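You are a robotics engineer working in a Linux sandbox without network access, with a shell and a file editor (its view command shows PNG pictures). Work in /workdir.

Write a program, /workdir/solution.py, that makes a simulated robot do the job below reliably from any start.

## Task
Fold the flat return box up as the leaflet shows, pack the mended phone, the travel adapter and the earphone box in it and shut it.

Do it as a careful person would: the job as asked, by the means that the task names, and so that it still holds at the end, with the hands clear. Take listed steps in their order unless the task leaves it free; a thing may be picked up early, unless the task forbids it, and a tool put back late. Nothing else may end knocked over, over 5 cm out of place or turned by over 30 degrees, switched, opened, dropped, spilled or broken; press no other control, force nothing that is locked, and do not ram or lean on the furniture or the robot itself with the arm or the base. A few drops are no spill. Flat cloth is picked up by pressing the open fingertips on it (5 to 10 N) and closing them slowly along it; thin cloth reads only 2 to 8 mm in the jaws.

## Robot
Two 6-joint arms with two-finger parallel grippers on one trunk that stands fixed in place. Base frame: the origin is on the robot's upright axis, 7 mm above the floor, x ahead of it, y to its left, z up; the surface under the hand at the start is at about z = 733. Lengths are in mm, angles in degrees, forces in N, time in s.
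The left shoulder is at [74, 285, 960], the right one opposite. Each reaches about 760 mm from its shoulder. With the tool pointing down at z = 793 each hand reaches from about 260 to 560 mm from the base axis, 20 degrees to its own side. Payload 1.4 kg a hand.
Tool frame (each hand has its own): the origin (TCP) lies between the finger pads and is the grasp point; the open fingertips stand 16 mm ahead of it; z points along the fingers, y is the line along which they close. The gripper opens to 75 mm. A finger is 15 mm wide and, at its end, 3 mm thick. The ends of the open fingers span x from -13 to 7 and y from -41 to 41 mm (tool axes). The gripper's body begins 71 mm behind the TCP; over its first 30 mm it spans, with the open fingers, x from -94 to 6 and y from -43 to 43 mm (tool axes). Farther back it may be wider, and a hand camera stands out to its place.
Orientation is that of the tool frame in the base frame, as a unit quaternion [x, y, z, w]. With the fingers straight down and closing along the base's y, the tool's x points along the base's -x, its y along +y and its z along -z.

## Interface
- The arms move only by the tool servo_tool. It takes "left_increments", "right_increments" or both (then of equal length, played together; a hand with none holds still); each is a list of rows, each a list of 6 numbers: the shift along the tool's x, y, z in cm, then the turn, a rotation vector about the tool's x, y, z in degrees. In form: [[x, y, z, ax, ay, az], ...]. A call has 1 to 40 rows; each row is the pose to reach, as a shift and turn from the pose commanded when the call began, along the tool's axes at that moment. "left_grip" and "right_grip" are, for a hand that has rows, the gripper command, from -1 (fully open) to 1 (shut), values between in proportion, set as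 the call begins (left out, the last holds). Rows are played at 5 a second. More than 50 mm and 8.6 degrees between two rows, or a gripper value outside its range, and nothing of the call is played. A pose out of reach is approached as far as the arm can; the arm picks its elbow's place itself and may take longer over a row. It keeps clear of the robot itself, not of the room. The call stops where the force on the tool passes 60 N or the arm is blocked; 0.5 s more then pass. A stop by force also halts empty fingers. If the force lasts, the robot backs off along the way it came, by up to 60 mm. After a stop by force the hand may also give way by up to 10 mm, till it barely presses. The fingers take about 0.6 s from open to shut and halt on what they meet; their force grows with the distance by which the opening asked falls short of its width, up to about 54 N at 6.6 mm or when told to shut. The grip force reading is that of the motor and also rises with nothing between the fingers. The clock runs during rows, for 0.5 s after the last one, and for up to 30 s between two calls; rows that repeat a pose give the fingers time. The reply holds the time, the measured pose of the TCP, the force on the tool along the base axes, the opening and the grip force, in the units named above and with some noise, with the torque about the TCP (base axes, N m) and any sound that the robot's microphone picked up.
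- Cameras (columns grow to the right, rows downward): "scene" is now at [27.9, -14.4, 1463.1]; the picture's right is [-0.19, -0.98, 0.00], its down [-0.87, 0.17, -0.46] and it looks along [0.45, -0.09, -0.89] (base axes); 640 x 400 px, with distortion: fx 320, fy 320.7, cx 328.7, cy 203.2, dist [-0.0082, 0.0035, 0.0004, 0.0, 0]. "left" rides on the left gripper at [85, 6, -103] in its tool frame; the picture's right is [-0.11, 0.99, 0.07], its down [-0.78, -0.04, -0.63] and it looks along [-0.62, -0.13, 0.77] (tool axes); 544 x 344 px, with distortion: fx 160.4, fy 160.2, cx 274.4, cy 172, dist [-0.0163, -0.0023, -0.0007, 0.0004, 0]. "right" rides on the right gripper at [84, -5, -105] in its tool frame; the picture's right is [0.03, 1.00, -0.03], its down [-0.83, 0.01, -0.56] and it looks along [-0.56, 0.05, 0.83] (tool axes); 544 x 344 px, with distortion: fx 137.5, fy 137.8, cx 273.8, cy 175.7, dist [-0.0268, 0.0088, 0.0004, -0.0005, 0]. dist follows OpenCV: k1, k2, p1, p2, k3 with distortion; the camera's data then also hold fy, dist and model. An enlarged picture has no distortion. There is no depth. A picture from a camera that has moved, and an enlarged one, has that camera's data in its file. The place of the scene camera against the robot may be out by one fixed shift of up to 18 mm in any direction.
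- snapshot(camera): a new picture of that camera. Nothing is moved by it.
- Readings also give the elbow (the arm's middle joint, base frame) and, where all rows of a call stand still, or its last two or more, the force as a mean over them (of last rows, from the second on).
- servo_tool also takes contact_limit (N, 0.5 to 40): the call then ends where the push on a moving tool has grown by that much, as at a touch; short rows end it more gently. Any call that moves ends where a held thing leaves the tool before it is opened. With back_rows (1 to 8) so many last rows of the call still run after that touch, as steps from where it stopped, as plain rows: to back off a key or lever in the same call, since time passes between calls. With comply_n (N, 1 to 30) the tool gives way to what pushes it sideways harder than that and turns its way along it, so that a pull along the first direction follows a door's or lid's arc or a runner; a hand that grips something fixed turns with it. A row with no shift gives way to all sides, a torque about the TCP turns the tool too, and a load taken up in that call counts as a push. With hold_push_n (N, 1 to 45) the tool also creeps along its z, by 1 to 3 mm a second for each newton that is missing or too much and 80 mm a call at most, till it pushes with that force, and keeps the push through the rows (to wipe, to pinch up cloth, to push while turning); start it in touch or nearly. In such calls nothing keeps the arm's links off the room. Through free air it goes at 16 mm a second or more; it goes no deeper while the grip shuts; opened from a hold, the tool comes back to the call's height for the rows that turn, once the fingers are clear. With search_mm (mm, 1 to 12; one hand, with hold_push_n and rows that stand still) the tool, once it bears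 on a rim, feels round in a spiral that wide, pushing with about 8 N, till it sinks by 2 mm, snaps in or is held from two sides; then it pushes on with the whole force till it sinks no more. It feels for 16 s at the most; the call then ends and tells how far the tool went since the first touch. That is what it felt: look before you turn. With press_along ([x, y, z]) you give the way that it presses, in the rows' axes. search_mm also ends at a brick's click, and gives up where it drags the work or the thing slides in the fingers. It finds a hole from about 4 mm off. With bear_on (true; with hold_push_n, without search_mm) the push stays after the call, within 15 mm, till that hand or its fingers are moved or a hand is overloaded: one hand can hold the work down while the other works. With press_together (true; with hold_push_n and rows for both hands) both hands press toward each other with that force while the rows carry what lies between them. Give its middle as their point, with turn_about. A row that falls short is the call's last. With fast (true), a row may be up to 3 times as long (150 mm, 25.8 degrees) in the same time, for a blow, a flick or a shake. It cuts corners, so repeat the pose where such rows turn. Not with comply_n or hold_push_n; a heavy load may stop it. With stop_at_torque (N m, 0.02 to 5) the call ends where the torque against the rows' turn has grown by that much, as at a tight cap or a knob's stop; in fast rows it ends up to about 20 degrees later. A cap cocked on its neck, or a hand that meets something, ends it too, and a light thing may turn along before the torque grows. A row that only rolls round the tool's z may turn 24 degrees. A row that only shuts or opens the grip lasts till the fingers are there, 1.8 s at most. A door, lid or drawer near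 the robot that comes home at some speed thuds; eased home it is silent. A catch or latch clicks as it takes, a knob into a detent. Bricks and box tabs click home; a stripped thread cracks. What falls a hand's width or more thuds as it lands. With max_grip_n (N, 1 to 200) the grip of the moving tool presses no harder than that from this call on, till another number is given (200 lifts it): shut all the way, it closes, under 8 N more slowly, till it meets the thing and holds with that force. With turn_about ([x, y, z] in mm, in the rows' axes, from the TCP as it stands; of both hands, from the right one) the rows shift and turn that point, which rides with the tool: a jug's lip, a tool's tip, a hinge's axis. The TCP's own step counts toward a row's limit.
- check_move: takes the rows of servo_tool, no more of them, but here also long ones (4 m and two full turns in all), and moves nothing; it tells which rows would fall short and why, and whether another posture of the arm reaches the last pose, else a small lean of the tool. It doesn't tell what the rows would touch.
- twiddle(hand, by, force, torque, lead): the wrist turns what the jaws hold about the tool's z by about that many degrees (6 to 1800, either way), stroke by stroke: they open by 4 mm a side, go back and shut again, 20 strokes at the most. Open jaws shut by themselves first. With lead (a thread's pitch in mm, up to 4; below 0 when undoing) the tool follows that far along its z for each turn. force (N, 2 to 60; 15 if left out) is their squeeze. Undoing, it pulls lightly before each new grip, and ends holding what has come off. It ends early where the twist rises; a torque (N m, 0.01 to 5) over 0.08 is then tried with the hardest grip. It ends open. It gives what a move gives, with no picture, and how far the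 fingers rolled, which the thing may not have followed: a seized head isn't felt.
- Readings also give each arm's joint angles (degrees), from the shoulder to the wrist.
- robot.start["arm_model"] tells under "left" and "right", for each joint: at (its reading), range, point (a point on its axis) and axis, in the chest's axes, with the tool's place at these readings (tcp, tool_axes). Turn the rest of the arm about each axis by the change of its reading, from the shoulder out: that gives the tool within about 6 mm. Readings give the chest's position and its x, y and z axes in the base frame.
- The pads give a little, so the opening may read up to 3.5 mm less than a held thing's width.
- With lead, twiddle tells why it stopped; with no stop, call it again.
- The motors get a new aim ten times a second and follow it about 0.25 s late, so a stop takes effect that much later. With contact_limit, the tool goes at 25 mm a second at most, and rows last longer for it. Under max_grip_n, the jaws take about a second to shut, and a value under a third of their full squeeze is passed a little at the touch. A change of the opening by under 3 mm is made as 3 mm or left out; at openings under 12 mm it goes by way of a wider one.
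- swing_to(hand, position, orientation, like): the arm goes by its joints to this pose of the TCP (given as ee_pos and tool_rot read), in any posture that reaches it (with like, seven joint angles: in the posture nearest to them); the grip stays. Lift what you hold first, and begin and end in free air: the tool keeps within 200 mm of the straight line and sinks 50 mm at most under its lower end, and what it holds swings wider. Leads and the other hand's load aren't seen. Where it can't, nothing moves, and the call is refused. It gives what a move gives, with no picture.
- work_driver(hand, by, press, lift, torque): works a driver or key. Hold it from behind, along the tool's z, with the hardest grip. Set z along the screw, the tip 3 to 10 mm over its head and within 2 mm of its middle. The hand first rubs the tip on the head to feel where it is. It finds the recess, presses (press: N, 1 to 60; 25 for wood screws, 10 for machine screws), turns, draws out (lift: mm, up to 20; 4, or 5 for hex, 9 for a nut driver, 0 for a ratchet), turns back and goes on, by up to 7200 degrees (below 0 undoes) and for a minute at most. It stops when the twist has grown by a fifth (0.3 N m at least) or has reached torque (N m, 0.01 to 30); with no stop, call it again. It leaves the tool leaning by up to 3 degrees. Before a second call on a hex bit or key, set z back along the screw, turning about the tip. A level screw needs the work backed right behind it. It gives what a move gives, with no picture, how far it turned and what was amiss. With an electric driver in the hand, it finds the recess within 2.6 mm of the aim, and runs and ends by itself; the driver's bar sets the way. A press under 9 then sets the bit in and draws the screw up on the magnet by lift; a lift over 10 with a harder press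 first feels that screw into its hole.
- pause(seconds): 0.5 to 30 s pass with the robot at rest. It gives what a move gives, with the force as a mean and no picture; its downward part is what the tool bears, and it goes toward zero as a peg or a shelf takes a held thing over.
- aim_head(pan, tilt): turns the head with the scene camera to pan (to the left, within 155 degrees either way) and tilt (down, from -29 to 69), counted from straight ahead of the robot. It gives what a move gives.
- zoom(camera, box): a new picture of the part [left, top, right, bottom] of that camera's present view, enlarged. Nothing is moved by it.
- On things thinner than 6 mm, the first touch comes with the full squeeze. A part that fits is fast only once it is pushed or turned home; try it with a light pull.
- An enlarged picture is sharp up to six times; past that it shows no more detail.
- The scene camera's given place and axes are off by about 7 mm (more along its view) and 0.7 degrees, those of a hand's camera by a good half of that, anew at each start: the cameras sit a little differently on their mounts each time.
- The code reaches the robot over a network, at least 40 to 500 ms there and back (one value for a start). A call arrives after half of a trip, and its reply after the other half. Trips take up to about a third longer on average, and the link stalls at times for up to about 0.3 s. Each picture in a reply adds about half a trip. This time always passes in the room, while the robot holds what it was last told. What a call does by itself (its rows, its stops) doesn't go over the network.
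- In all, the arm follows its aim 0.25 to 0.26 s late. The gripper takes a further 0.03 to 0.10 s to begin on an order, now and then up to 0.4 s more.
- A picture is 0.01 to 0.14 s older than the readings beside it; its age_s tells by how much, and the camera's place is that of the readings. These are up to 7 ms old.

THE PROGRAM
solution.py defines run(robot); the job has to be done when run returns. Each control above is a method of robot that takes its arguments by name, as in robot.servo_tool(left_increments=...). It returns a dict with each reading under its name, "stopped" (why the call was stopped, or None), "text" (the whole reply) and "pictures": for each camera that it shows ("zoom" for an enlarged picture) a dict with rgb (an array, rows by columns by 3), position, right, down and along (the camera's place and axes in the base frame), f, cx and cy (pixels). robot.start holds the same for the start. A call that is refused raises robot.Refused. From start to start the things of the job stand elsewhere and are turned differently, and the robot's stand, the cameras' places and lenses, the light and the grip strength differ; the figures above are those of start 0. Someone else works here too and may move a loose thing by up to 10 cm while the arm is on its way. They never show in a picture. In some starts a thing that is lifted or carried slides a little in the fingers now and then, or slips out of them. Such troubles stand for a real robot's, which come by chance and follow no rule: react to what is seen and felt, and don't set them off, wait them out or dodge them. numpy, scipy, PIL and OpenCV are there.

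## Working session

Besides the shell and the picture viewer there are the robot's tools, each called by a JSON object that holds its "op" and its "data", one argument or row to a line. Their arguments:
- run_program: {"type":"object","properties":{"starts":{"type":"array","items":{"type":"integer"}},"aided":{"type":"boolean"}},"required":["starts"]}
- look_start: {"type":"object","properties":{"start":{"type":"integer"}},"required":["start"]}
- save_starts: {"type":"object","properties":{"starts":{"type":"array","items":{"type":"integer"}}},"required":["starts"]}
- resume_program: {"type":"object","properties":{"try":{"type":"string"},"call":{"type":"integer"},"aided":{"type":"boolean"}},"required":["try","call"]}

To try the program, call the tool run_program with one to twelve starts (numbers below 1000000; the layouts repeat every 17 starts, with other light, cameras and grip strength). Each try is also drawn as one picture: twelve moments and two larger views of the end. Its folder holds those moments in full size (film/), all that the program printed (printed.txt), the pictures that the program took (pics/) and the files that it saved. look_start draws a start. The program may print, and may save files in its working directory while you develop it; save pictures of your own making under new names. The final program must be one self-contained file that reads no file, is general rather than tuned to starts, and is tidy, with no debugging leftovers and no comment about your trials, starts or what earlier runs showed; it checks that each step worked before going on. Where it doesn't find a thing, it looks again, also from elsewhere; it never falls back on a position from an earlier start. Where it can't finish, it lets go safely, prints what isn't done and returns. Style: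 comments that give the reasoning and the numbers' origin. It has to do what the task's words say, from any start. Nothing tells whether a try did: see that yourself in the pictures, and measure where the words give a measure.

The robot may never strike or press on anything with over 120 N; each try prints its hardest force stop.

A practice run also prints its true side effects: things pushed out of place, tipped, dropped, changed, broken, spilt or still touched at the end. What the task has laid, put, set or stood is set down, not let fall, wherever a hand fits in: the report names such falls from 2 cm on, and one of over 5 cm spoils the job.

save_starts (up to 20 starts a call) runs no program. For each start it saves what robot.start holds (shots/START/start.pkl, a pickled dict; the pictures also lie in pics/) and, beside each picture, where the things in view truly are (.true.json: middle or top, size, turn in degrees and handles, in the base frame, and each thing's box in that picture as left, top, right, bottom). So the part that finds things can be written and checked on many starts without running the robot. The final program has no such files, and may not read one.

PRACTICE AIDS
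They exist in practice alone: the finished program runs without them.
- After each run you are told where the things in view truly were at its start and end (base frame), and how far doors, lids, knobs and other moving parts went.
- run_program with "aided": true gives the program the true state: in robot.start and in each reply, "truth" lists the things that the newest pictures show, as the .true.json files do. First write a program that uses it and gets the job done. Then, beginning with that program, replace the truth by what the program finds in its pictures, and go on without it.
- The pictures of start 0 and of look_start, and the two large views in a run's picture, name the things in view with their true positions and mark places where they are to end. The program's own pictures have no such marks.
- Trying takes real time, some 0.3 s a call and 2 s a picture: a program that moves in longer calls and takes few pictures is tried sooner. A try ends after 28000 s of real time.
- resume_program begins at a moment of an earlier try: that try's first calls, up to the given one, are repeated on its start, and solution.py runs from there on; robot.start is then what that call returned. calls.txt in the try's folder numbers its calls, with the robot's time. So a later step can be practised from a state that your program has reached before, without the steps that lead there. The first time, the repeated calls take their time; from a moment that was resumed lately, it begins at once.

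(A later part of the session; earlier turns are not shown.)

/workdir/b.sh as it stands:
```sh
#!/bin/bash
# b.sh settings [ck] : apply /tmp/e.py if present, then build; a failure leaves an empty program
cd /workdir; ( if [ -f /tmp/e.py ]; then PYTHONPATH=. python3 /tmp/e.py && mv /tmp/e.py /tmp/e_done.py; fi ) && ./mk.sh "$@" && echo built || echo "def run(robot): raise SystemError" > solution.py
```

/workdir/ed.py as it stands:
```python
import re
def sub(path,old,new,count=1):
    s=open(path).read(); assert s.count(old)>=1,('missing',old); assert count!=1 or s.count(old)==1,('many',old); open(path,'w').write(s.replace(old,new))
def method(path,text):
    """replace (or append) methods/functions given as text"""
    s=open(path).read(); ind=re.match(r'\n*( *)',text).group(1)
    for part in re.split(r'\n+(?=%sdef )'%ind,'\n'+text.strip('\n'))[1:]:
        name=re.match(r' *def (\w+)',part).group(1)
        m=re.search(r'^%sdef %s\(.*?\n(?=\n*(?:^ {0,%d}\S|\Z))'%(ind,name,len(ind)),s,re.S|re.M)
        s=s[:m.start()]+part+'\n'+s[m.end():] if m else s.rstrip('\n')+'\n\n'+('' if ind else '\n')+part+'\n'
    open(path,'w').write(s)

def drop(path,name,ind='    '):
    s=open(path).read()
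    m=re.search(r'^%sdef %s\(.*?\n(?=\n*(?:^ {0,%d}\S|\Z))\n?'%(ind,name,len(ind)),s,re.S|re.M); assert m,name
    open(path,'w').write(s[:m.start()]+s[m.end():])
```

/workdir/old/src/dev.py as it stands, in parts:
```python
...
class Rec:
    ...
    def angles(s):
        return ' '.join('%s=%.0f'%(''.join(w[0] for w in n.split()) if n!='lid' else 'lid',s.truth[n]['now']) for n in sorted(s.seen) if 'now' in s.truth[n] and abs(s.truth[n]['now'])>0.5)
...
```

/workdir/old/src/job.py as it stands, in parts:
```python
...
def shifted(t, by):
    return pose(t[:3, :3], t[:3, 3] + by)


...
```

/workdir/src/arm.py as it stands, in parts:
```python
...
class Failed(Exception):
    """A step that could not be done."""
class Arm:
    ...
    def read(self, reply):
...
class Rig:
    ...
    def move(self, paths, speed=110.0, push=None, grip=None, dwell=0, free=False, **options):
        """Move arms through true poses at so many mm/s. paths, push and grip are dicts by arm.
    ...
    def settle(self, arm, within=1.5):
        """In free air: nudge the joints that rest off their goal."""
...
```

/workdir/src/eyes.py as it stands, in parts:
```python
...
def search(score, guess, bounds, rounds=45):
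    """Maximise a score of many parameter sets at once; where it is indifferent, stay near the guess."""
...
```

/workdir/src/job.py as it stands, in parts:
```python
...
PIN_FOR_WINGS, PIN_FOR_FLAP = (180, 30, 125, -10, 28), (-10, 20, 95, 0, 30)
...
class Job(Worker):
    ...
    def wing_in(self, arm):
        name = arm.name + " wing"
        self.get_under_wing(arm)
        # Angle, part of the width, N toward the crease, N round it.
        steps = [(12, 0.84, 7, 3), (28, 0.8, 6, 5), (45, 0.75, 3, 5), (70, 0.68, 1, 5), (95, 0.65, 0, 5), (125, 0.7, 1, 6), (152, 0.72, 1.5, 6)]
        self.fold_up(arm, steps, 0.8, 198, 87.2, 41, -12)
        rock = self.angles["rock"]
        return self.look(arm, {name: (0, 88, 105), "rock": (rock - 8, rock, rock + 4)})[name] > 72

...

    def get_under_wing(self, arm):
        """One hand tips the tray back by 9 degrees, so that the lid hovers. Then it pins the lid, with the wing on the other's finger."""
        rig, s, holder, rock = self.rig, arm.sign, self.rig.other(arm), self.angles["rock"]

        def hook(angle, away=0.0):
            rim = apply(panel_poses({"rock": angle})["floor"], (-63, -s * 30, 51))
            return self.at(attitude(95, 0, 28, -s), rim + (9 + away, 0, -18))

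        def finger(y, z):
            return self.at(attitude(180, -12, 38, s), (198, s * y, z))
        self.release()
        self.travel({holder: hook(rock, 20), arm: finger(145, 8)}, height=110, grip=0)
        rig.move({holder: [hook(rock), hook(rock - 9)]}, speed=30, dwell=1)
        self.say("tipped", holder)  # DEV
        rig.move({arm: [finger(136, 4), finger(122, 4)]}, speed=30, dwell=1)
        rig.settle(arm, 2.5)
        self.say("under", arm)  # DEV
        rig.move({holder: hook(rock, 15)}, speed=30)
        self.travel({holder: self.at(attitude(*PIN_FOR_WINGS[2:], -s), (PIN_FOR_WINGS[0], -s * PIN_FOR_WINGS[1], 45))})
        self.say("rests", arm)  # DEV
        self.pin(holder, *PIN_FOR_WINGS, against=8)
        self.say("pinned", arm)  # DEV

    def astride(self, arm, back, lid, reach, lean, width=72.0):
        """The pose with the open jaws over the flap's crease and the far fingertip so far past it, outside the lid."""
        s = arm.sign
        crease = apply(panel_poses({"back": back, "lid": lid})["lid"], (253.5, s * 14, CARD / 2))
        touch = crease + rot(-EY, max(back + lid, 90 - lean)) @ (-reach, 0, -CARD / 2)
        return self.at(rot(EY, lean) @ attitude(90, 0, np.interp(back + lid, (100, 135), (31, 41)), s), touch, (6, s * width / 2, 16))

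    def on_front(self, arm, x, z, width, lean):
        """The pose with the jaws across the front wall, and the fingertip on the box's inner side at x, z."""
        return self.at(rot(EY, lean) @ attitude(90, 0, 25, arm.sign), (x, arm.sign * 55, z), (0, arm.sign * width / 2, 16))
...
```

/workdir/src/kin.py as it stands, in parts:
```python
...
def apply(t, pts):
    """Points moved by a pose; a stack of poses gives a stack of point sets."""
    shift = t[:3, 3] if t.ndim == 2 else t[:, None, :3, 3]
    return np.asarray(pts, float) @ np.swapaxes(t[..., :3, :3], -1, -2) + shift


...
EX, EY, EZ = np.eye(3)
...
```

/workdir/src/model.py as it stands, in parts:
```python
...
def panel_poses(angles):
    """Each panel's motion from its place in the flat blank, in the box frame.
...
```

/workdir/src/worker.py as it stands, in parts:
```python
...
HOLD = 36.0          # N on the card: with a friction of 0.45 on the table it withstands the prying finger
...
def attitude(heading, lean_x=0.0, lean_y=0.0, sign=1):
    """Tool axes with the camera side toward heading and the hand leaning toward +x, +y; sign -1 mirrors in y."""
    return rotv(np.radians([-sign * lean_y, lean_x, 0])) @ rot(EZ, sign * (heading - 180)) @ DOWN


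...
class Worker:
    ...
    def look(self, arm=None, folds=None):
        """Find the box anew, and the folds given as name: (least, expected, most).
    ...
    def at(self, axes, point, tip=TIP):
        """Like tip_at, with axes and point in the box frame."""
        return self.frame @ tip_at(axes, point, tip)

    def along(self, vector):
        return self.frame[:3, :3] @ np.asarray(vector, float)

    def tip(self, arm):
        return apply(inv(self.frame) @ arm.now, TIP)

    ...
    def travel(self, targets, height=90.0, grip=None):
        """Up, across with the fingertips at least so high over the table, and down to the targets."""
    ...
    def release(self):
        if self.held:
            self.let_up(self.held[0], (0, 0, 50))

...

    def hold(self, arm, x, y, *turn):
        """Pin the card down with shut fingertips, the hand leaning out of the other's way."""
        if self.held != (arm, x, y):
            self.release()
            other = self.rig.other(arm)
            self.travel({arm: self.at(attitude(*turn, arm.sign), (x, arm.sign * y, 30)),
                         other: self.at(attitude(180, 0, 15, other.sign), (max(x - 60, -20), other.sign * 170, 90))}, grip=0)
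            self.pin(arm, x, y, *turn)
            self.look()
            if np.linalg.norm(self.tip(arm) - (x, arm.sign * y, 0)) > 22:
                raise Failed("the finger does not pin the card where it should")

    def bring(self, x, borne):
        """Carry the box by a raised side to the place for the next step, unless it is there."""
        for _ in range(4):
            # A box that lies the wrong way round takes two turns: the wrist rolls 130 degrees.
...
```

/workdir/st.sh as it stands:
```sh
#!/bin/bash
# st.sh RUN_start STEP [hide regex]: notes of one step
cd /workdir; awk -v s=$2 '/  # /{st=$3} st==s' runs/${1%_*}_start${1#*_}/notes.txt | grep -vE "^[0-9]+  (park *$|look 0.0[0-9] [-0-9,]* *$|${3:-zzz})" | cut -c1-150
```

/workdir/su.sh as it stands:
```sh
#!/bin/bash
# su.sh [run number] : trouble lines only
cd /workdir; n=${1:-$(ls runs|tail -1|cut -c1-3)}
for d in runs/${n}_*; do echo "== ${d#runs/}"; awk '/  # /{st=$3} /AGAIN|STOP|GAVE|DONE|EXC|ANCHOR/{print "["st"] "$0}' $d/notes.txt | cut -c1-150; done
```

{"op": "run_program", "data": {
  "starts": [34,35,36,37,39,40],
  "aided": true
}}

```text
start 34: the program ran to its end; ended at 747 s after 276 calls; force stops 0; side effects: none; picture: runs/088_start34/film.png
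truly, at the start (base frame, mm): flat return box middle [382.0, 5.0, 735.0], turned -134.0 degrees; mended phone middle [324.0, 227.0, 742.0], turned 143.0 degrees; flat return box inside top [383.0, 4.0, 736.0], turned -134.0 degrees; travel adapter middle [528.0, -341.0, 745.0], turned 60.0 degrees; earphone box middle [386.0, -300.0, 743.0], turned -143.0 degrees; flat return box right front ear middle [232.0, -11.0, 735.0], turned to -0.0 degrees (shut 90.0, open 0.0); flat return box front wall middle [313.0, 72.0, 735.0], turned to -0.0 degrees (shut 90.0, open 0.0); flat return box wall top middle [293.0, 91.0, 735.0], turned to -0.0 degrees (shut 90.0, open 0.0); flat return box inner wall middle [273.0, 110.0, 735.0], turned to -0.0 degrees (shut 90.0, open 0.0); flat return box right side middle [302.0, -79.0, 735.0], turned to 0.0 degrees (shut 90.0, open 0.0); flat return box left front ear middle [393.0, 156.0, 735.0], turned to -0.0 degrees (shut 90.0, open 0.0); flat return box right back ear middle [371.0, -145.0, 735.0], turned to 0.0 degrees (shut 90.0, open 0.0); flat return box back wall middle [452.0, -62.0, 735.0], turned to -0.0 degrees (shut 90.0, open 0.0); flat return box left side middle [463.0, 88.0, 735.0], turned to 0.0 degrees (shut 90.0, open 0.0); flat return box right lid wing middle [446.0, -203.0, 735.0], turned to 0.0 degrees (shut 90.0, open 0.0); flat return box left back ear middle [532.0, 22.0, 735.0], turned to 0.0 degrees (shut 90.0, open 0.0)
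truly, at the end (base frame, mm): flat return box middle [345.0, 5.0, 781.0], turned -89.0 degrees; mended phone middle [317.0, 229.0, 742.0], turned 138.0 degrees; travel adapter middle [528.0, -341.0, 745.0], turned 60.0 degrees; earphone box middle [386.0, -300.0, 743.0], turned -143.0 degrees; blue charging lead middle [325.0, 347.0, 736.0]; green charging lead middle [322.0, 496.0, 736.0]; narrow green plug middle [410.0, 443.0, 737.0], turned -97.0 degrees; narrow blue plug middle [422.0, 335.0, 737.0], turned -84.0 degrees; wide blue plug middle [438.0, 354.0, 738.0], turned -93.0 degrees; wide green plug middle [440.0, 508.0, 738.0], turned -96.0 degrees; flat return box right side middle [362.0, -87.0, 800.0], turned to 89.7 degrees (shut 90.0, open 0.0); flat return box left side middle [360.0, 97.0, 800.0], turned to 89.5 degrees (shut 90.0, open 0.0); charger switch middle [545.0, 575.0, 796.0], slid to 0.0 (shut 0.0, open 14.0); flat return box front wall middle [306.0, 4.0, 846.0], turned to 89.4 degrees (shut 90.0, open 0.0); flat return box wall top middle [324.0, 4.0, 862.0], turned to 92.4 degrees (shut 90.0, open 0.0); flat return box right back ear middle [416.0, -58.0, 755.0], turned to 85.8 degrees (shut 90.0, open 0.0)
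truly, parts that move: flat return box right front ear turns from 90 (shut) to 0 (open) degrees: -0 at the start, -76.2 to 150.3 on the way, 89.6 at the end; flat return box front wall turns from 90 (shut) to 0 (open) degrees: -0 at the start, -0 to 90.6 on the way, 89.4 at the end; flat return box wall top turns from 90 (shut) to 0 (open) degrees: -0 at the start, -0.1 to 98.3 on the way, 92.4 at the end; flat return box inner wall turns from 90 (shut) to 0 (open) degrees: -0 at the start, -0 to 109.2 on the way, 86.7 at the end; flat return box right side turns from 90 (shut) to 0 (open) degrees: 0 at the start, 0 to 160.3 on the way, 89.7 at the end; flat return box left front ear turns from 90 (shut) to 0 (open) degrees: -0 at the start, -76 to 150.3 on the way, 89.6 at the end; flat return box right back ear turns from 90 (shut) to 0 (open) degrees: 0 at the start, -76.1 to 147.6 on the way, 85.8 at the end; flat return box back wall turns from 90 (shut) to 0 (open) degrees: -0 at the start, -0 to 90.5 on the way, 39.9 at the end

start 35: the program ran to its end; ended at 760 s after 265 calls; force stops 0; side effects: none; picture: runs/088_start35/film.png
truly, at the start (base frame, mm): flat return box middle [310.0, -123.0, 737.0], turned -98.0 degrees; mended phone middle [352.0, 131.0, 744.0], turned 75.0 degrees; flat return box inside top [312.0, -123.0, 738.0], turned -98.0 degrees; travel adapter middle [547.0, -345.0, 746.0], turned -109.0 degrees; earphone box middle [257.0, -358.0, 746.0], turned -44.0 degrees; flat return box left front ear middle [230.0, 6.0, 737.0], turned to -0.0 degrees (shut 90.0, open 0.0); flat return box left side middle [327.0, -8.0, 737.0], turned to 0.0 degrees (shut 90.0, open 0.0); flat return box front wall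 middle [215.0, -109.0, 737.0], turned to -0.0 degrees (shut 90.0, open 0.0); flat return box right side middle [293.0, -238.0, 737.0], turned to 0.0 degrees (shut 90.0, open 0.0); flat return box wall top middle [187.0, -105.0, 737.0], turned to -0.0 degrees (shut 90.0, open 0.0); flat return box left back ear middle [421.0, -22.0, 737.0], turned to 0.0 degrees (shut 90.0, open 0.0); flat return box inner wall middle [160.0, -102.0, 737.0], turned to -0.0 degrees (shut 90.0, open 0.0); flat return box right front ear middle [197.0, -224.0, 737.0], turned to -0.0 degrees (shut 90.0, open 0.0); flat return box right back ear middle [388.0, -252.0, 737.0], turned to 0.0 degrees (shut 90.0, open 0.0); flat return box back wall middle [405.0, -137.0, 737.0], turned to -0.0 degrees (shut 90.0, open 0.0); flat return box right lid wing middle [483.0, -255.0, 737.0], turned to 0.0 degrees (shut 90.0, open 0.0)
truly, at the end (base frame, mm): flat return box middle [339.0, -74.0, 783.0], turned -92.0 degrees; mended phone middle [331.0, 104.0, 744.0], turned 71.0 degrees; travel adapter middle [547.0, -345.0, 746.0], turned -109.0 degrees; earphone box middle [257.0, -358.0, 746.0], turned -44.0 degrees; green charging lead middle [382.0, 336.0, 737.0]; blue charging lead middle [385.0, 324.0, 739.0]; flat return box right side middle [352.0, -166.0, 802.0], turned to 90.6 degrees (shut 90.0, open 0.0); wide green plug middle [443.0, 429.0, 740.0], turned -65.0 degrees; wide blue plug middle [470.0, 318.0, 740.0], turned -158.0 degrees; flat return box wall top middle [318.0, -74.0, 864.0], turned to 91.9 degrees (shut 90.0, open 0.0); flat return box front wall middle [300.0, -73.0, 848.0], turned to 89.4 degrees (shut 90.0, open 0.0); narrow blue plug middle [464.0, 222.0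, 739.0], turned -136.0 degrees; narrow green plug middle [508.0, 314.0, 739.0], turned -57.0 degrees; flat return box right back ear middle [406.0, -140.0, 756.0], turned to 86.9 degrees (shut 90.0, open 0.0); flat return box right lid wing middle [509.0, -185.0, 737.0], turned to 1.4 degrees (shut 90.0, open 0.0); charger switch middle [594.0, 448.0, 798.0], slid to 0.0 (shut 0.0, open 14.0)
truly, parts that move: flat return box left front ear turns from 90 (shut) to 0 (open) degrees: -0 at the start, -74.4 to 148.9 on the way, 89.6 at the end; flat return box left side turns from 90 (shut) to 0 (open) degrees: 0 at the start, 0 to 159.8 on the way, 89.8 at the end; flat return box front wall turns from 90 (shut) to 0 (open) degrees: -0 at the start, -0 to 90.5 on the way, 89.4 at the end; flat return box right side turns from 90 (shut) to 0 (open) degrees: 0 at the start, 0 to 160.1 on the way, 90.6 at the end; flat return box wall top turns from 90 (shut) to 0 (open) degrees: -0 at the start, -0 to 98.1 on the way, 91.9 at the end; flat return box left back ear turns from 90 (shut) to 0 (open) degrees: 0 at the start, -74.4 to 151.1 on the way, 88.8 at the end; flat return box inner wall turns from 90 (shut) to 0 (open) degrees: -0 at the start, -0.1 to 109.2 on the way, 87.3 at the end; flat return box right front ear turns from 90 (shut) to 0 (open) degrees: -0 at the start, -75.5 to 150.4 on the way, 89.6 at the end

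start 36: the program ran to its end; ended at 690 s after 275 calls; force stops 0; side effects: none; picture: runs/088_start36/film.png
truly, at the start (base frame, mm): flat return box middle [473.0, -197.0, 738.0], turned -112.0 degrees; mended phone middle [441.0, 160.0, 746.0], turned -11.0 degrees; flat return box inside top [474.0, -197.0, 740.0], turned -112.0 degrees; travel adapter middle [414.0, -424.0, 747.0], turned -8.0 degrees; earphone box middle [538.0, -420.0, 748.0], turned 22.0 degrees; flat return box right front ear middle [339.0, -269.0, 738.0], turned to -0.0 degrees (shut 90.0, open 0.0); flat return box inner wall middle [332.0, -141.0, 738.0], turned to -0.0 degrees (shut 90.0, open 0.0); flat return box wall top middle [357.0, -151.0, 738.0], turned to -0.0 degrees (shut 90.0, open 0.0); flat return box front wall middle [383.0, -161.0, 738.0], turned to -0.0 degrees (shut 90.0, open 0.0); flat return box right side middle [430.0, -305.0, 738.0], turned to 0.0 degrees (shut 90.0, open 0.0); flat return box left front ear middle [424.0, -53.0, 738.0], turned to -0.0 degrees (shut 90.0, open 0.0); flat return box right back ear middle [519.0, -340.0, 738.0], turned to 0.0 degrees (shut 90.0, open 0.0); flat return box left side middle [515.0, -89.0, 738.0], turned to 0.0 degrees (shut 90.0, open 0.0); flat return box back wall middle [562.0, -232.0, 738.0], turned to -0.0 degrees (shut 90.0, open 0.0); blue charging lead middle [446.0, 239.0, 739.0]; flat return box right lid wing middle [611.0, -365.0, 738.0], turned to 0.0 degrees (shut 90.0, open 0.0)
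truly, at the end (base frame, mm): flat return box middle [350.0, -32.0, 785.0], turned -91.0 degrees; mended phone middle [441.0, 159.0, 746.0], turned -11.0 degrees; travel adapter middle [414.0, -424.0, 747.0], turned -8.0 degrees; earphone box middle [538.0, -420.0, 748.0], turned 22.0 degrees; green charging lead middle [457.0, 357.0, 739.0]; flat return box right side middle [363.0, -124.0, 803.0], turned to 90.0 degrees (shut 90.0, open 0.0); blue charging lead middle [446.0, 239.0, 739.0]; wide green plug middle [540.0, 412.0, 741.0], turned -90.0 degrees; flat return box front wall middle [311.0, -31.0, 850.0], turned to 89.4 degrees (shut 90.0, open 0.0); flat return box wall top middle [329.0, -32.0, 866.0], turned to 92.5 degrees (shut 90.0, open 0.0); wide blue plug middle [531.0, 247.0, 741.0], turned -127.0 degrees; flat return box right back ear middle [417.0, -98.0, 759.0], turned to 87.1 degrees (shut 90.0, open 0.0); flat return box left side middle [368.0, 59.0, 803.0], turned to 89.9 degrees (shut 90.0, open 0.0); narrow green plug middle [576.0, 321.0, 741.0], turned -109.0 degrees; narrow blue plug middle [561.0, 218.0, 741.0], turned -92.0 degrees; flat return box right lid wing middle [521.0, -142.0, 739.0], turned to 1.4 degrees (shut 90.0, open 0.0)
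truly, parts that move: flat return box right front ear turns from 90 (shut) to 0 (open) degrees: -0 at the start, -77.6 to 149.4 on the way, 89.6 at the end; flat return box inner wall turns from 90 (shut) to 0 (open) degrees: -0 at the start, -0 to 106.6 on the way, 86.6 at the end; flat return box wall top turns from 90 (shut) to 0 (open) degrees: -0 at the start, -0 to 98.3 on the way, 92.5 at the end; flat return box front wall turns from 90 (shut) to 0 (open) degrees: -0 at the start, -0 to 90.5 on the way, 89.4 at the end; flat return box right side turns from 90 (shut) to 0 (open) degrees: 0 at the start, 0 to 160.7 on the way, 90 at the end; flat return box left front ear turns from 90 (shut) to 0 (open) degrees: -0 at the start, -76.1 to 151 on the way, 89.6 at the end; flat return box right back ear turns from 90 (shut) to 0 (open) degrees: 0 at the start, -77.5 to 150.8 on the way, 87.1 at the end; flat return box left side turns from 90 (shut) to 0 (open) degrees: 0 at the start, 0 to 160.3 on the way, 89.9 at the end

start 37: the program ran to its end; ended at 770 s after 273 calls; force stops 0; side effects: none; picture: runs/088_start37/film.png
truly, at the start (base frame, mm): flat return box middle [366.0, -27.0, 745.0], turned -77.0 degrees; mended phone middle [499.0, 194.0, 753.0], turned 14.0 degrees; flat return box inside top [368.0, -26.0, 747.0], turned -77.0 degrees; travel adapter middle [326.0, -303.0, 755.0], turned 145.0 degrees; earphone box middle [449.0, -251.0, 754.0], turned -85.0 degrees; flat return box left side middle [340.0, 87.0, 745.0], turned to 0.0 degrees (shut 90.0, open 0.0); flat return box right front ear middle [297.0, -162.0, 745.0], turned to -0.0 degrees (shut 90.0, open 0.0); flat return box right side middle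 [392.0, -140.0, 745.0], turned to 0.0 degrees (shut 90.0, open 0.0); flat return box left front ear middle [245.0, 65.0, 745.0], turned to -0.0 degrees (shut 90.0, open 0.0); flat return box left back ear middle [434.0, 108.0, 745.0], turned to 0.0 degrees (shut 90.0, open 0.0); flat return box front wall middle [272.0, -48.0, 745.0], turned to -0.0 degrees (shut 90.0, open 0.0); flat return box right back ear middle [485.0, -119.0, 745.0], turned to 0.0 degrees (shut 90.0, open 0.0); flat return box wall top middle [245.0, -54.0, 745.0], turned to -0.0 degrees (shut 90.0, open 0.0); flat return box back wall middle [460.0, -5.0, 745.0], turned to -0.0 degrees (shut 90.0, open 0.0); flat return box inner wall middle [218.0, -60.0, 745.0], turned to -0.0 degrees (shut 90.0, open 0.0); flat return box left lid wing middle [528.0, 118.0, 745.0], turned to 0.0 degrees (shut 90.0, open 0.0)
truly, at the end (base frame, mm): flat return box middle [332.0, -29.0, 789.0], turned -105.0 degrees; mended phone middle [547.0, 113.0, 753.0], turned 2.0 degrees; travel adapter middle [326.0, -303.0, 755.0], turned 145.0 degrees; earphone box middle [449.0, -251.0, 754.0], turned -85.0 degrees; blue charging lead middle [352.0, 411.0, 746.0]; green charging lead middle [324.0, 507.0, 748.0]; narrow green plug middle [396.0, 512.0, 747.0], turned -29.0 degrees; narrow blue plug middle [452.0, 366.0, 747.0], turned -90.0 degrees; flat return box right side middle [322.0, -121.0, 808.0], turned to 91.5 degrees (shut 90.0, open 0.0); wide blue plug middle [461.0, 454.0, 748.0], turned -98.0 degrees; flat return box right front ear middle [277.0, -78.0, 849.0], turned to 89.6 degrees (shut 90.0, open 0.0); wide green plug middle [440.0, 517.0, 749.0], turned -87.0 degrees; flat return box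 right back ear middle [381.0, -109.0, 765.0], turned to 87.8 degrees (shut 90.0, open 0.0); flat return box right lid wing middle [473.0, -178.0, 746.0], turned to 1.3 degrees (shut 90.0, open 0.0); flat return box wall top middle [308.0, -23.0, 869.0], turned to 90.8 degrees (shut 90.0, open 0.0); flat return box front wall middle [291.0, -18.0, 852.0], turned to 89.4 degrees (shut 90.0, open 0.0)
truly, parts that move: flat return box left side turns from 90 (shut) to 0 (open) degrees: 0 at the start, 0 to 160.2 on the way, 90.5 at the end; flat return box right front ear turns from 90 (shut) to 0 (open) degrees: -0 at the start, -76.7 to 152 on the way, 89.6 at the end; flat return box right side turns from 90 (shut) to 0 (open) degrees: 0 at the start, 0 to 160.4 on the way, 91.5 at the end; flat return box left front ear turns from 90 (shut) to 0 (open) degrees: -0 at the start, -76 to 150.8 on the way, 89.6 at the end; flat return box left back ear turns from 90 (shut) to 0 (open) degrees: 0 at the start, -76 to 147.1 on the way, 86.5 at the end; flat return box front wall turns from 90 (shut) to 0 (open) degrees: -0 at the start, -0 to 90.6 on the way, 89.4 at the end; flat return box right back ear turns from 90 (shut) to 0 (open) degrees: 0 at the start, -76.7 to 149.4 on the way, 87.8 at the end; flat return box wall top turns from 90 (shut) to 0 (open) degrees: -0 at the start, -0 to 98.3 on the way, 90.8 at the end

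start 39: the program ran to its end; ended at 698 s after 267 calls; force stops 0; side effects: none; picture: runs/088_start39/film.png
truly, at the start (base frame, mm): flat return box middle [364.0, 8.0, 745.0], turned -112.0 degrees; mended phone middle [567.0, 168.0, 752.0], turned 152.0 degrees; flat return box inside top [366.0, 7.0, 746.0], turned -112.0 degrees; travel adapter middle [549.0, -271.0, 755.0], turned -110.0 degrees; earphone box middle [350.0, -296.0, 753.0], turned 165.0 degrees; flat return box wall top middle [249.0, 55.0, 745.0], turned to -0.0 degrees (shut 90.0, open 0.0); flat return box inner wall middle [224.0, 66.0, 745.0], turned to -0.0 degrees (shut 90.0, open 0.0); flat return box front wall middle [275.0, 45.0, 745.0], turned to -0.0 degrees (shut 90.0, open 0.0); flat return box left front ear middle [318.0, 152.0, 745.0], turned to -0.0 degrees (shut 90.0, open 0.0); flat return box right back ear middle [409.0, -135.0, 745.0], turned to 0.0 degrees (shut 90.0, open 0.0); flat return box right side middle [320.0, -99.0, 745.0], turned to 0.0 degrees (shut 90.0, open 0.0); flat return box left side middle [408.0, 116.0, 745.0], turned to 0.0 degrees (shut 90.0, open 0.0); flat return box right front ear middle [230.0, -62.0, 745.0], turned to -0.0 degrees (shut 90.0, open 0.0); flat return box right lid wing middle [500.0, -162.0, 745.0], turned to 0.0 degrees (shut 90.0, open 0.0); flat return box back wall middle [453.0, -28.0, 745.0], turned to -0.0 degrees (shut 90.0, open 0.0); flat return box left back ear middle [497.0, 79.0, 745.0], turned to 0.0 degrees (shut 90.0, open 0.0)
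truly, at the end (base frame, mm): flat return box middle [336.0, -12.0, 789.0], turned -93.0 degrees; mended phone middle [567.0, 168.0, 752.0], turned 152.0 degrees; travel adapter middle [549.0, -271.0, 755.0], turned -110.0 degrees; earphone box middle [350.0, -296.0, 753.0], turned 165.0 degrees; blue charging lead middle [345.0, 339.0, 746.0]; green charging lead middle [330.0, 478.0, 746.0]; wide blue plug middle [443.0, 345.0, 748.0], turned -96.0 degrees; narrow green plug middle [435.0, 473.0, 747.0], turned -51.0 degrees; narrow blue plug middle [455.0, 324.0, 747.0], turned -91.0 degrees; wide green plug middle [426.0, 515.0, 748.0], turned -97.0 degrees; flat return box right side middle [347.0, -104.0, 808.0], turned to 89.8 degrees (shut 90.0, open 0.0); flat return box right front ear middle [295.0, -73.0, 850.0], turned to 89.6 degrees (shut 90.0, open 0.0); flat return box left side middle [356.0, 79.0, 808.0], turned to 89.7 degrees (shut 90.0, open 0.0); flat return box right back ear middle [403.0, -79.0, 766.0], turned to 87.4 degrees (shut 90.0, open 0.0); flat return box front wall middle [295.0, -10.0, 852.0], turned to 89.4 degrees (shut 90.0, open 0.0); flat return box wall top middle [312.0, -11.0, 869.0], turned to 92.1 degrees (shut 90.0, open 0.0)
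truly, parts that move: flat return box wall top turns from 90 (shut) to 0 (open) degrees: -0 at the start, -0 to 98.5 on the way, 92.1 at the end; flat return box inner wall turns from 90 (shut) to 0 (open) degrees: -0 at the start, -0 to 108.5 on the way, 87.1 at the end; flat return box front wall turns from 90 (shut) to 0 (open) degrees: -0 at the start, -0 to 90.5 on the way, 89.4 at the end; flat return box left front ear turns from 90 (shut) to 0 (open) degrees: -0 at the start, -74.4 to 149.8 on the way, 89.6 at the end; flat return box right back ear turns from 90 (shut) to 0 (open) degrees: 0 at the start, -73.7 to 151.2 on the way, 87.4 at the end; flat return box right side turns from 90 (shut) to 0 (open) degrees: 0 at the start, 0 to 159.6 on the way, 89.8 at the end; flat return box left side turns from 90 (shut) to 0 (open) degrees: 0 at the start, 0 to 159.8 on the way, 89.7 at the end; flat return box right front ear turns from 90 (shut) to 0 (open) degrees: -0 at the start, -73.7 to 150.5 on the way, 89.6 at the end

start 40: the program ran to its end; ended at 703 s after 274 calls; force stops 0; side effects: none; picture: runs/088_start40/film.png
truly, at the start (base frame, mm): flat return box middle [432.0, -137.0, 743.0], turned -69.0 degrees; mended phone middle [506.0, 188.0, 749.0], turned -26.0 degrees; flat return box inside top [433.0, -136.0, 744.0], turned -69.0 degrees; travel adapter middle [682.0, -329.0, 753.0], turned 2.0 degrees; earphone box middle [479.0, -406.0, 752.0], turned 35.0 degrees; flat return box inner wall middle [290.0, -192.0, 743.0], turned to -0.0 degrees (shut 90.0, open 0.0); flat return box wall top middle [316.0, -182.0, 743.0], turned to -0.0 degrees (shut 90.0, open 0.0); flat return box right front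 ear middle [383.0, -280.0, 743.0], turned to -0.0 degrees (shut 90.0, open 0.0); flat return box left front ear middle [299.0, -64.0, 743.0], turned to -0.0 degrees (shut 90.0, open 0.0); flat return box front wall middle [342.0, -172.0, 743.0], turned to -0.0 degrees (shut 90.0, open 0.0); flat return box left side middle [390.0, -29.0, 743.0], turned to 0.0 degrees (shut 90.0, open 0.0); flat return box right side middle [474.0, -245.0, 743.0], turned to 0.0 degrees (shut 90.0, open 0.0); flat return box left back ear middle [479.0, 6.0, 743.0], turned to 0.0 degrees (shut 90.0, open 0.0); flat return box right back ear middle [563.0, -211.0, 743.0], turned to 0.0 degrees (shut 90.0, open 0.0); flat return box back wall middle [522.0, -102.0, 743.0], turned to -0.0 degrees (shut 90.0, open 0.0); blue charging lead middle [389.0, 311.0, 745.0]
truly, at the end (base frame, mm): flat return box middle [342.0, -15.0, 789.0], turned -91.0 degrees; mended phone middle [411.0, 193.0, 749.0], turned -25.0 degrees; travel adapter middle [682.0, -329.0, 753.0], turned 2.0 degrees; earphone box middle [479.0, -406.0, 752.0], turned 35.0 degrees; blue charging lead middle [389.0, 311.0, 745.0]; green charging lead middle [441.0, 388.0, 743.0]; wide blue plug middle [485.0, 333.0, 746.0], turned -92.0 degrees; flat return box right side middle [355.0, -107.0, 808.0], turned to 89.5 degrees (shut 90.0, open 0.0); narrow blue plug middle [498.0, 300.0, 745.0], turned -78.0 degrees; wide green plug middle [495.0, 478.0, 746.0], turned -58.0 degrees; flat return box left side middle [360.0, 76.0, 808.0], turned to 89.8 degrees (shut 90.0, open 0.0); flat return box right back ear middle [409.0, -81.0, 763.0], turned to 87.3 degrees (shut 90.0, open 0.0); flat return box front wall middle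 [302.0, -14.0, 854.0], turned to 89.4 degrees (shut 90.0, open 0.0); flat return box wall top middle [320.0, -15.0, 870.0], turned to 92.0 degrees (shut 90.0, open 0.0); narrow green plug middle [563.0, 410.0, 745.0], turned -56.0 degrees; flat return box right lid wing middle [513.0, -125.0, 743.0], turned to 1.4 degrees (shut 90.0, open 0.0)
truly, parts that move: flat return box inner wall turns from 90 (shut) to 0 (open) degrees: -0 at the start, -0 to 108.4 on the way, 87.2 at the end; flat return box wall top turns from 90 (shut) to 0 (open) degrees: -0 at the start, -0 to 96.9 on the way, 92 at the end; flat return box right front ear turns from 90 (shut) to 0 (open) degrees: -0 at the start, -75 to 151.1 on the way, 89.6 at the end; flat return box left front ear turns from 90 (shut) to 0 (open) degrees: -0 at the start, -77.1 to 148.2 on the way, 89.6 at the end; flat return box front wall turns from 90 (shut) to 0 (open) degrees: -0 at the start, -0 to 90.6 on the way, 89.4 at the end; flat return box left side turns from 90 (shut) to 0 (open) degrees: 0 at the start, 0 to 160.6 on the way, 89.8 at the end; flat return box right side turns from 90 (shut) to 0 (open) degrees: 0 at the start, 0 to 160 on the way, 89.5 at the end; flat return box left back ear turns from 90 (shut) to 0 (open) degrees: 0 at the start, -77 to 150.4 on the way, 86.9 at the end
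```

```bash
cd /workdir && ./su.sh
```

```text
== 088_start34
[10] 247 AGAIN wing_in the finger has slipped off the card
[10] 259 AGAIN wing_in the finger has slipped off the card
[10] 273 AGAIN wing_in the finger has slipped off the card
[10] 273 GAVE UP 10 folding the right wing in
== 088_start35
[6] 138 AGAIN ear_in it did not hold
[9] 238 AGAIN wing_in the finger has slipped off the card
[9] 250 AGAIN wing_in the finger has slipped off the card
[9] 262 AGAIN wing_in the finger has slipped off the card
[9] 262 GAVE UP 9 folding the left wing in
== 088_start36
[9] 248 AGAIN wing_in the finger has slipped off the card
[9] 260 AGAIN wing_in the finger has slipped off the card
[9] 272 AGAIN wing_in the finger has slipped off the card
[9] 272 GAVE UP 9 folding the left wing in
== 088_start37
[9] 239 AGAIN wing_in the finger has slipped off the card
[9] 255 AGAIN wing_in it did not hold
[9] 270 AGAIN wing_in the finger has slipped off the card
[9] 270 GAVE UP 9 folding the left wing in
== 088_start39
[9] 237 AGAIN wing_in the finger has slipped off the card
[9] 251 AGAIN wing_in the finger has slipped off the card
[9] 264 AGAIN wing_in the finger has slipped off the card
[9] 264 GAVE UP 9 folding the left wing in
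== 088_start40
[9] 241 AGAIN wing_in the finger has slipped off the card
[9] 256 AGAIN wing_in the finger has slipped off the card
[9] 271 AGAIN wing_in the finger has slipped off the card
[9] 271 GAVE UP 9 folding the left wing in
```

```bash
cd /workdir && ./st.sh 088_34 8; ./st.sh 088_34 9; ./st.sh 088_34 10 | head -20; ./st.sh 088_39 9 | head -18;  ./st.sh 084_36 9 | head -12; ./st.sh 088_36 9 | head -10
```

```text
197  # 8 back_up 417,-6,-1
200  pinch r -3,-90,26 F 0,0,1 w2 
201  brought r -4,-91,26 F 1,-1,3 w2 BOX 2,-3,-1 
204  park BOX 2,-3,-1 
205  look 0.01 0,0,0 ls 90/90 rs 90/90
208  hold r 166,-32,-8 F 3,-4,28 
211  at front l -73,42,40 F -9,2,4 rfe=90 
212  rock l 106,45,146 F 0,0,6 rs=90 rbe=90 rock=91 
216  rocked l 40,191,140 F -2,-1,-1 rbe=86 rock=44 
218  look 0.01 0,1,0 rock 44/44
218  # 9 wing_in 325,-7,-1
221  tipped r -1,-32,99 F 2,1,0 back=4 rock=37 
222  under l 197,123,3 F 0,1,1 
224  rests l 197,123,3 F 0,0,0 
226  hold r 167,-35,-8 F 1,-3,28 back=-0 lw=11 rock=41 
226  pinned l 197,121,3 F 0,8,1 
227  up l 198,56,12 F -1,1,4 lw=164 
228  folded l 198,56,11 F -2,0,4 
229  free l 197,134,29 F 2,0,-1 lw=90 
231  look 0.01 0,1,-1 lw 91/90 rock 41/41
231  # 10 wing_in 326,-7,-1
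234  tipped l -9,32,95 F 2,-1,0 back=8 rock=33 
238  under r 196,-122,2 F 3,0,0 BOX -4,3,3 
240  rests r 196,-122,2 F 2,-1,-1 back=0 rock=40 BOX -4,3,3 
242  hold l 168,34,-6 F 1,2,29 BOX -4,3,3 
242  pinned r 193,-111,5 F 1,-4,0 BOX -4,3,3 
243  up r 184,-58,2 F -2,0,2 BOX -4,3,3 
244  folded r 184,-59,2 F -2,1,2 BOX -4,3,3 
244 AT wing_in:1173 fold_up:1639
247 AGAIN wing_in the finger has slipped off the card
249  tipped l -7,31,96 F 2,0,-1 back=4 rock=36 BOX -3,3,3 
250  under r 197,-122,3 F -1,-1,1 BOX -3,3,3 
252  rests r 198,-122,3 F 0,0,0 back=0 rock=40 BOX -4,3,3 
254  hold l 168,36,-6 F 0,3,27 BOX -4,3,3 
254  pinned r 189,-88,14 F 0,0,1 BOX -4,3,3 
255  up r 182,-59,2 F -3,-1,2 BOX -4,3,3 
256  folded r 183,-60,2 F -2,-1,1 BOX -4,3,3 
256 AT wing_in:1173 fold_up:1639
259 AGAIN wing_in the finger has slipped off the card
261  tipped l -8,32,95 F 2,0,0 back=5 rock=35 BOX -3,3,3 
223  # 9 wing_in 327,-10,-1
226  tipped r -5,-31,96 F 2,1,0 back=6 rock=34 
228  under l 200,122,5 F -1,0,0 
230  rests l 200,122,5 F -1,0,1 
232  hold r 168,-31,-9 F 5,-1,26 back=0 rock=39 
232  pinned l 191,89,16 F -2,0,1 
233  up l 183,59,2 F -2,0,2 
234  folded l 183,60,2 F -2,0,3 
234 AT wing_in:1173 fold_up:1639
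237 AGAIN wing_in the finger has slipped off the card
239  tipped r -5,-31,96 F 2,1,-1 back=5 rock=34 
242  under l 196,122,3 F 1,0,0 
244  rests l 196,122,3 F 1,1,-1 back=3 
246  hold r 167,-32,-9 F 4,-1,26 back=0 rock=38 
246  pinned l 195,118,4 F 2,6,0 
247  up l 182,59,2 F -2,1,3 
248  folded l 182,60,2 F -2,1,3 
248 AT wing_in:1173 fold_up:1639
222  # 9 wing_in 327,-27,-1
225  tipped r -1,-31,101 F 2,0,-1 back=12 rock=31 
226  under l 198,121,3 F -2,1,1 
228  rests l 198,121,3 F -3,1,0 
230  hold r 168,-31,-5 F 2,-3,26 back=-0 lw=18 rock=41 
230  pinned l 198,118,3 F -1,8,-1 
231  up l 199,69,11 F 0,2,5 lw=155 
232  folded l 199,69,11 F -1,2,5 
233  free l 197,134,29 F 2,-1,-2 lw=84 
235  look 0.03 1,-1,0 lw 84/84 rock 41/41
235  # 9 wing_in 323,-28,0
238  tipped r -1,-31,101 F 1,1,-1 back=8 rock=36 
239  under l 197,124,4 F -2,0,0 
241  rests l 198,124,4 F -2,0,2 back=4 
243  hold r 168,-31,-6 F 0,-3,28 back=-0 lw=7 rock=41 
243  pinned l 197,121,2 F -1,8,-1 
244  up l 196,122,0 F -2,10,7 
245  folded l 196,122,0 F -1,11,7 
245 AT wing_in:1173 fold_up:1639
248 AGAIN wing_in the finger has slipped off the card
```

```bash
cd /workdir && python3 - <<'E'
import re
s=open('src/job.py').read()
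for n in ('fold_back','right_tray','fold_flap'):
    print(re.search(r'    def %s\(.*?(?=\n    def |\Z)'%n,s,re.S).group(0))
E
```

```text
    def fold_back(self, arm):
        """Fold the back wall's crease with the lid pinned flat: the stiff tray is the lever."""
        s = arm.sign

        def place(angle, away=0.0):
            floor = panel_poses({"rock": angle})["floor"]
            return self.at(attitude(90, -8, 35, s), apply(floor, (-75 - away, s * 45, 36)))
        self.travel({arm: place(0, 14)}, height=75, grip=0)
        self.rig.move({arm: place(0, -1)}, push={arm: self.along((6, 0, 0))}, speed=35, dwell=1)
        self.say("at front", arm)  # DEV
        angles = np.arange(8, 89, 10)
        self.rig.move({arm: [place(a) for a in angles]}, push={arm: [self.along(rot(EY, a) @ (8, 0, 0)) for a in angles]}, speed=55)
        if DRY: self.angles.update(rock=88); self.rig.move({arm: arm.goal})  # DEV
        self.say("rock", arm)  # DEV
        self.rig.take(self.rig.robot.pause(seconds=10))
        self.rig.move({arm: [place(70), place(55)]}, push={arm: [self.along(rot(EY, a) @ (5, 0, -1)) for a in (70, 55)]}, speed=60)
        if DRY: self.angles.update(rock=44)  # DEV
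        self.let_up(arm, (-20, 0, 30))
        self.travel({arm: self.at(attitude(120, 0, 20, s), (40, s * 190, 140))})
        self.say("rocked", arm)  # DEV

    def right_tray(self, arm):
        """Press the tipped tray down on the table, which swings the lid up."""
        s, rock = arm.sign, self.angles["rock"]

        def place(angle, off=0.0):
            return self.at(attitude(100, 5 + angle / 4, 28, s), apply(panel_poses({"rock": angle})["floor"], (10, s * 5, CARD + off)))
        self.travel({arm: place(rock, 85)}, height=100, grip=0)
        self.rig.move({arm: [place(a) for a in np.linspace(rock, 0, 5)] + [place(0, -3)]}, speed=50)
        self.say("righted", arm)  # DEV

    def fold_flap(self, arm):
        """Draw the lid up with the far finger, take the flap in the jaws and tip it toward the tray while the lid goes down."""
        rig, s = self.rig, arm.sign

        def flap(slope, fold):
            return self.box @ panel_poses({"back": slope, "flap": fold})["flap"]

        def hook(slope, away=0.0):
            end = apply(inv(self.box) @ flap(slope, self.angles["flap"]), (293.5, s * 25, 0))
            return self.at(attitude(90, -8, 25, s), end + away * EX, (0, s * 32, -4))
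        slope = self.angles["back"] + 0.75 * self.angles["lid"]
        self.travel({arm: hook(slope, 14)}, height=self.rise("flap") + 35, grip=64)
        self.say("behind flap", arm)  # DEV
        slopes = np.linspace(slope, 68, 5)
        rig.move({arm: [hook(a, -2) for a in slopes]}, push={arm: [self.along(rot(-EY, a) @ (-3, 0, 1)) for a in slopes]}, speed=50, dwell=1)
        self.say("lid up", arm)  # DEV
        if DRY: self.angles.update(back=75, flap=23)  # DEV
        held = inv(flap(75, 23)) @ self.at(attitude(90, -8, 25, s), apply(inv(self.box) @ flap(75, 23), (263, s * 17, CARD / 2)))
        rig.move({arm: flap(75, 23) @ held}, push={arm: NO_PUSH}, grip={arm: 30}, speed=30, dwell=2)
        rig.move({arm: arm.goal}, grip={arm: 0}, dwell=5, max_grip_n=30)
        self.say("pinch", arm)  # DEV
        # A slight pull keeps the crease between back wall and lid straight.
        bends = [(68, 36), (60, 50), (52, 66), (44, 82), (38, 96), (34, 108)]
        rig.move({arm: [flap(*b) @ held for b in bends]}, push={arm: [self.along(rot(-EY, b[0]) @ (3, 0, -1)) for b in bends]}, speed=60, dwell=10)
        self.say("flap", arm)  # DEV
        if DRY: self.angles.update(back=43, flap=55)  # DEV
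        rig.move({arm: [flap(*b) @ held for b in ((40, 85), (44, 60))]}, push={arm: NO_PUSH}, speed=60)
        rig.move({arm: arm.goal}, grip={arm: 40}, dwell=3, max_grip_n=200)
        self.let_up(arm, (-8, 10, 65))
        self.say("flap free", arm)  # DEV
```

```bash
cd /workdir && cat > /tmp/e.py <<'E'
from ed import *
method('src/job.py','''    def get_under_wing(self, arm):
        """One hand tips the tray back, so that the lid hovers. Then it pins the lid, with the wing's edge on the other's finger."""
        rig, s, holder, rock = self.rig, arm.sign, self.rig.other(arm), self.angles["rock"]
        x, y, *turn = PIN_FOR_WINGS

        def hook(angle, away=0.0):
            rim = apply(panel_poses({"rock": angle})["floor"], (-63, -s * 30, 51))
            return self.at(attitude(95, 0, 28, -s), rim + (9 + away, 0, -18))

        def finger(out, z):
            return self.at(attitude(180, -12, 38, s), (198, s * out, z))

        def pin(z):
            return self.at(attitude(*turn, -s), (x, -s * y, z))
        self.release()
        self.travel({holder: hook(rock, 20), arm: finger(145, 8)}, height=110, grip=0)
        rig.move({holder: [hook(rock), hook(rock - 13)]}, speed=30, dwell=1)
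        self.say("tipped", holder)  # DEV
        rig.move({arm: [finger(136, 4), finger(120, 4)]}, speed=30, dwell=1)
        rig.settle(arm, 2.5)
        self.say("under", arm)  # DEV
        rig.move({holder: hook(rock, 15)}, speed=30)
        self.travel({holder: pin(28)})
        self.say("rests", arm)  # DEV
        # The edge stays on the steep flank only if the finger's push keeps up with half of the other's, until the crease yields.
        forces = np.arange(0, HOLD + 1, 3)
        rig.move({holder: [pin(max(0, 14 - 3 * f)) for f in forces], arm: [arm.goal] * len(forces)}, dwell=1,
                 push={holder: [self.along((0, s * min(0.3 * f, 7), -f)) for f in forces],
                       arm: [self.along((0, -s * min(0.5 + 0.6 * f, 8), 0)) for f in forces]})
        self.held = (holder, x, y)
        self.say("pinned", arm)  # DEV
''')
method('src/worker.py','''    def hold(self, arm, x, y, *turn):
        """Pin the card down with shut fingertips, the hand leaning out of the other's way."""
        if self.held != (arm, x, y):
            self.release()
            other, place = self.rig.other(arm), self.at(attitude(*turn, arm.sign), (x, arm.sign * y, 0))
            self.travel({arm: shifted(place, 30 * EZ),
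                         other: self.at(attitude(180, 0, 15, other.sign), (max(x - 60, -20), other.sign * 170, 90))}, grip=0)
            self.rig.move({arm: place}, speed=45)
            self.rig.move({arm: arm.now}, push={arm: HOLD * self.along((0, -0.2 * arm.sign, -1))}, dwell=1)
            self.held = (arm, x, y)
            self.say("hold", arm)  # DEV
            self.look()
            if np.linalg.norm(self.tip(arm) - (x, arm.sign * y, 0)) > 22:
                raise Failed("the finger does not pin the card where it should")
''')
drop('src/worker.py','pin')
sub('src/job.py','steps = [(12, 0.84, 7, 3), (28, 0.8, 6, 5), (45, 0.75, 3, 5),','steps = [(12, 0.84, 8, 4.5), (28, 0.8, 6, 6), (45, 0.75, 3, 6),')
E
ls runs/088_start39/ck* runs/088_start36/ck_09*; ./b.sh "TRIES=2" runs/088_start39/ck_09_223.txt
```

```text
runs/088_start36/ck_09_235.txt
runs/088_start39/ck_01_68.txt
runs/088_start39/ck_02_87.txt
runs/088_start39/ck_03_107.txt
runs/088_start39/ck_04_113.txt
runs/088_start39/ck_05_122.txt
runs/088_start39/ck_06_133.txt
runs/088_start39/ck_07_142.txt
runs/088_start39/ck_08_202.txt
runs/088_start39/ck_09_223.txt
built
```

{"op": "resume_program", "data": {
  "try": "088_start39",
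  "call": 223,
  "aided": true
}}

```text
start 39: the program ran to its end; ended at 699 s after 44 calls; force stops 0; side effects: none; picture: runs/089_start39/film.png
truly, at the start (base frame, mm): flat return box middle [364.0, 8.0, 745.0], turned -112.0 degrees; mended phone middle [567.0, 168.0, 752.0], turned 152.0 degrees; flat return box inside top [366.0, 7.0, 746.0], turned -112.0 degrees; travel adapter middle [549.0, -271.0, 755.0], turned -110.0 degrees; earphone box middle [350.0, -296.0, 753.0], turned 165.0 degrees; flat return box wall top middle [249.0, 55.0, 745.0], turned to -0.0 degrees (shut 90.0, open 0.0); flat return box inner wall middle [224.0, 66.0, 745.0], turned to -0.0 degrees (shut 90.0, open 0.0); flat return box front wall middle [275.0, 45.0, 745.0], turned to -0.0 degrees (shut 90.0, open 0.0); flat return box left front ear middle [318.0, 152.0, 745.0], turned to -0.0 degrees (shut 90.0, open 0.0); flat return box right back ear middle [409.0, -135.0, 745.0], turned to 0.0 degrees (shut 90.0, open 0.0); flat return box right side middle [320.0, -99.0, 745.0], turned to 0.0 degrees (shut 90.0, open 0.0); flat return box left side middle [408.0, 116.0, 745.0], turned to 0.0 degrees (shut 90.0, open 0.0); flat return box right front ear middle [230.0, -62.0, 745.0], turned to -0.0 degrees (shut 90.0, open 0.0); flat return box right lid wing middle [500.0, -162.0, 745.0], turned to 0.0 degrees (shut 90.0, open 0.0); flat return box back wall middle [453.0, -28.0, 745.0], turned to -0.0 degrees (shut 90.0, open 0.0); flat return box left back ear middle [497.0, 79.0, 745.0], turned to 0.0 degrees (shut 90.0, open 0.0)
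truly, at the end (base frame, mm): flat return box middle [333.0, 29.0, 788.0], turned -94.0 degrees; mended phone middle [567.0, 168.0, 752.0], turned 152.0 degrees; travel adapter middle [549.0, -271.0, 755.0], turned -110.0 degrees; earphone box middle [350.0, -296.0, 753.0], turned 165.0 degrees; blue charging lead middle [345.0, 339.0, 746.0]; green charging lead middle [330.0, 478.0, 746.0]; wide blue plug middle [443.0, 345.0, 748.0], turned -96.0 degrees; narrow green plug middle [435.0, 473.0, 747.0], turned -51.0 degrees; narrow blue plug middle [455.0, 324.0, 747.0], turned -91.0 degrees; wide green plug middle [426.0, 515.0, 748.0], turned -97.0 degrees; flat return box left side middle [353.0, 120.0, 808.0], turned to 89.7 degrees (shut 90.0, open 0.0); flat return box right side middle [342.0, -63.0, 808.0], turned to 89.8 degrees (shut 90.0, open 0.0); flat return box right front ear middle [289.0, -31.0, 849.0], turned to 89.6 degrees (shut 90.0, open 0.0); flat return box front wall middle [291.0, 32.0, 851.0], turned to 89.4 degrees (shut 90.0, open 0.0); flat return box wall top middle [308.0, 31.0, 869.0], turned to 92.1 degrees (shut 90.0, open 0.0); flat return box left back ear middle [408.0, 89.0, 765.0], turned to 85.4 degrees (shut 90.0, open 0.0)
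truly, parts that move: flat return box wall top turns from 90 (shut) to 0 (open) degrees: -0 at the start, -0 to 98.5 on the way, 92.1 at the end; flat return box inner wall turns from 90 (shut) to 0 (open) degrees: -0 at the start, -0 to 108.5 on the way, 87.1 at the end; flat return box front wall turns from 90 (shut) to 0 (open) degrees: -0 at the start, -0 to 90.5 on the way, 89.4 at the end; flat return box left front ear turns from 90 (shut) to 0 (open) degrees: -0 at the start, -74.4 to 149.8 on the way, 89.6 at the end; flat return box right back ear turns from 90 (shut) to 0 (open) degrees: 0 at the start, -73.7 to 151.2 on the way, 87.2 at the end; flat return box right side turns from 90 (shut) to 0 (open) degrees: 0 at the start, 0 to 159.6 on the way, 89.8 at the end; flat return box left side turns from 90 (shut) to 0 (open) degrees: 0 at the start, 0 to 159.8 on the way, 89.7 at the end; flat return box right front ear turns from 90 (shut) to 0 (open) degrees: -0 at the start, -73.7 to 150.5 on the way, 89.6 at the end
```

```bash
cd /workdir && ./su.sh; ./st.sh 089_39 9; ./st.sh 089_39 10
```

```text
== 089_start39
[10] 250 AGAIN wing_in the finger has slipped off the card
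[10] 264 AGAIN wing_in the finger has slipped off the card
[10] 264 GAVE UP 10 folding the right wing in
223  # 9 wing_in 327,-10,-1
226  tipped r -12,-31,90 F 2,1,-1 back=9 rock=31 
228  under l 200,119,4 F -2,0,1 
230  rests l 200,119,4 F -2,1,1 
231  pinned l 199,115,1 F -2,7,-2 back=-0 lw=18 rock=39 BOX -3,1,-1 
232  up l 199,62,13 F -1,2,5 lw=149 BOX -3,1,-1 
233  folded l 199,62,13 F -1,1,5 BOX -3,1,-1 
234  free l 197,135,28 F 2,-1,-2 lw=81 BOX -3,1,-1 
236  look 0.01 1,-1,1 lw 82/81 rock 39/39
236  # 10 wing_in 325,-10,-1
239  tipped l -19,32,86 F 2,-1,0 back=11 rock=28 
242  under r 199,-119,4 F 2,0,0 BOX -3,2,0 
244  rests r 198,-119,4 F 1,0,0 back=9 
245  pinned r 195,-113,5 F 1,-4,-3 back=-0 rw=22 rock=39 BOX -6,2,0 
246  up r 192,-82,2 F -2,-5,4 rw=89 BOX -6,2,0 
247  folded r 192,-82,1 F -1,-6,4 BOX -6,2,0 
247 AT wing_in:1167 fold_up:1633
250 AGAIN wing_in the finger has slipped off the card
252  tipped l -19,31,87 F 1,-1,1 back=9 rw=49 rock=29 BOX -3,21,-1 
256  under r 197,-120,4 F 2,-1,-1 BOX -4,21,-1 
258  rests r 196,-120,4 F 3,-1,0 back=0 rock=38 BOX -3,21,-1 
259  pinned r 182,-91,16 F 1,0,-1 BOX -3,21,-1 
260  up r 187,-70,2 F -1,-2,3 rw=82 BOX -3,21,-1 
261  folded r 187,-70,1 F -2,-3,2 BOX -3,21,-1 
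261 AT wing_in:1167 fold_up:1633
264 AGAIN wing_in the finger has slipped off the card
264 GAVE UP 10 folding the right wing in
266  park rw=49 BOX -1,42,-3 
267  end BOX -1,42,-3 
```

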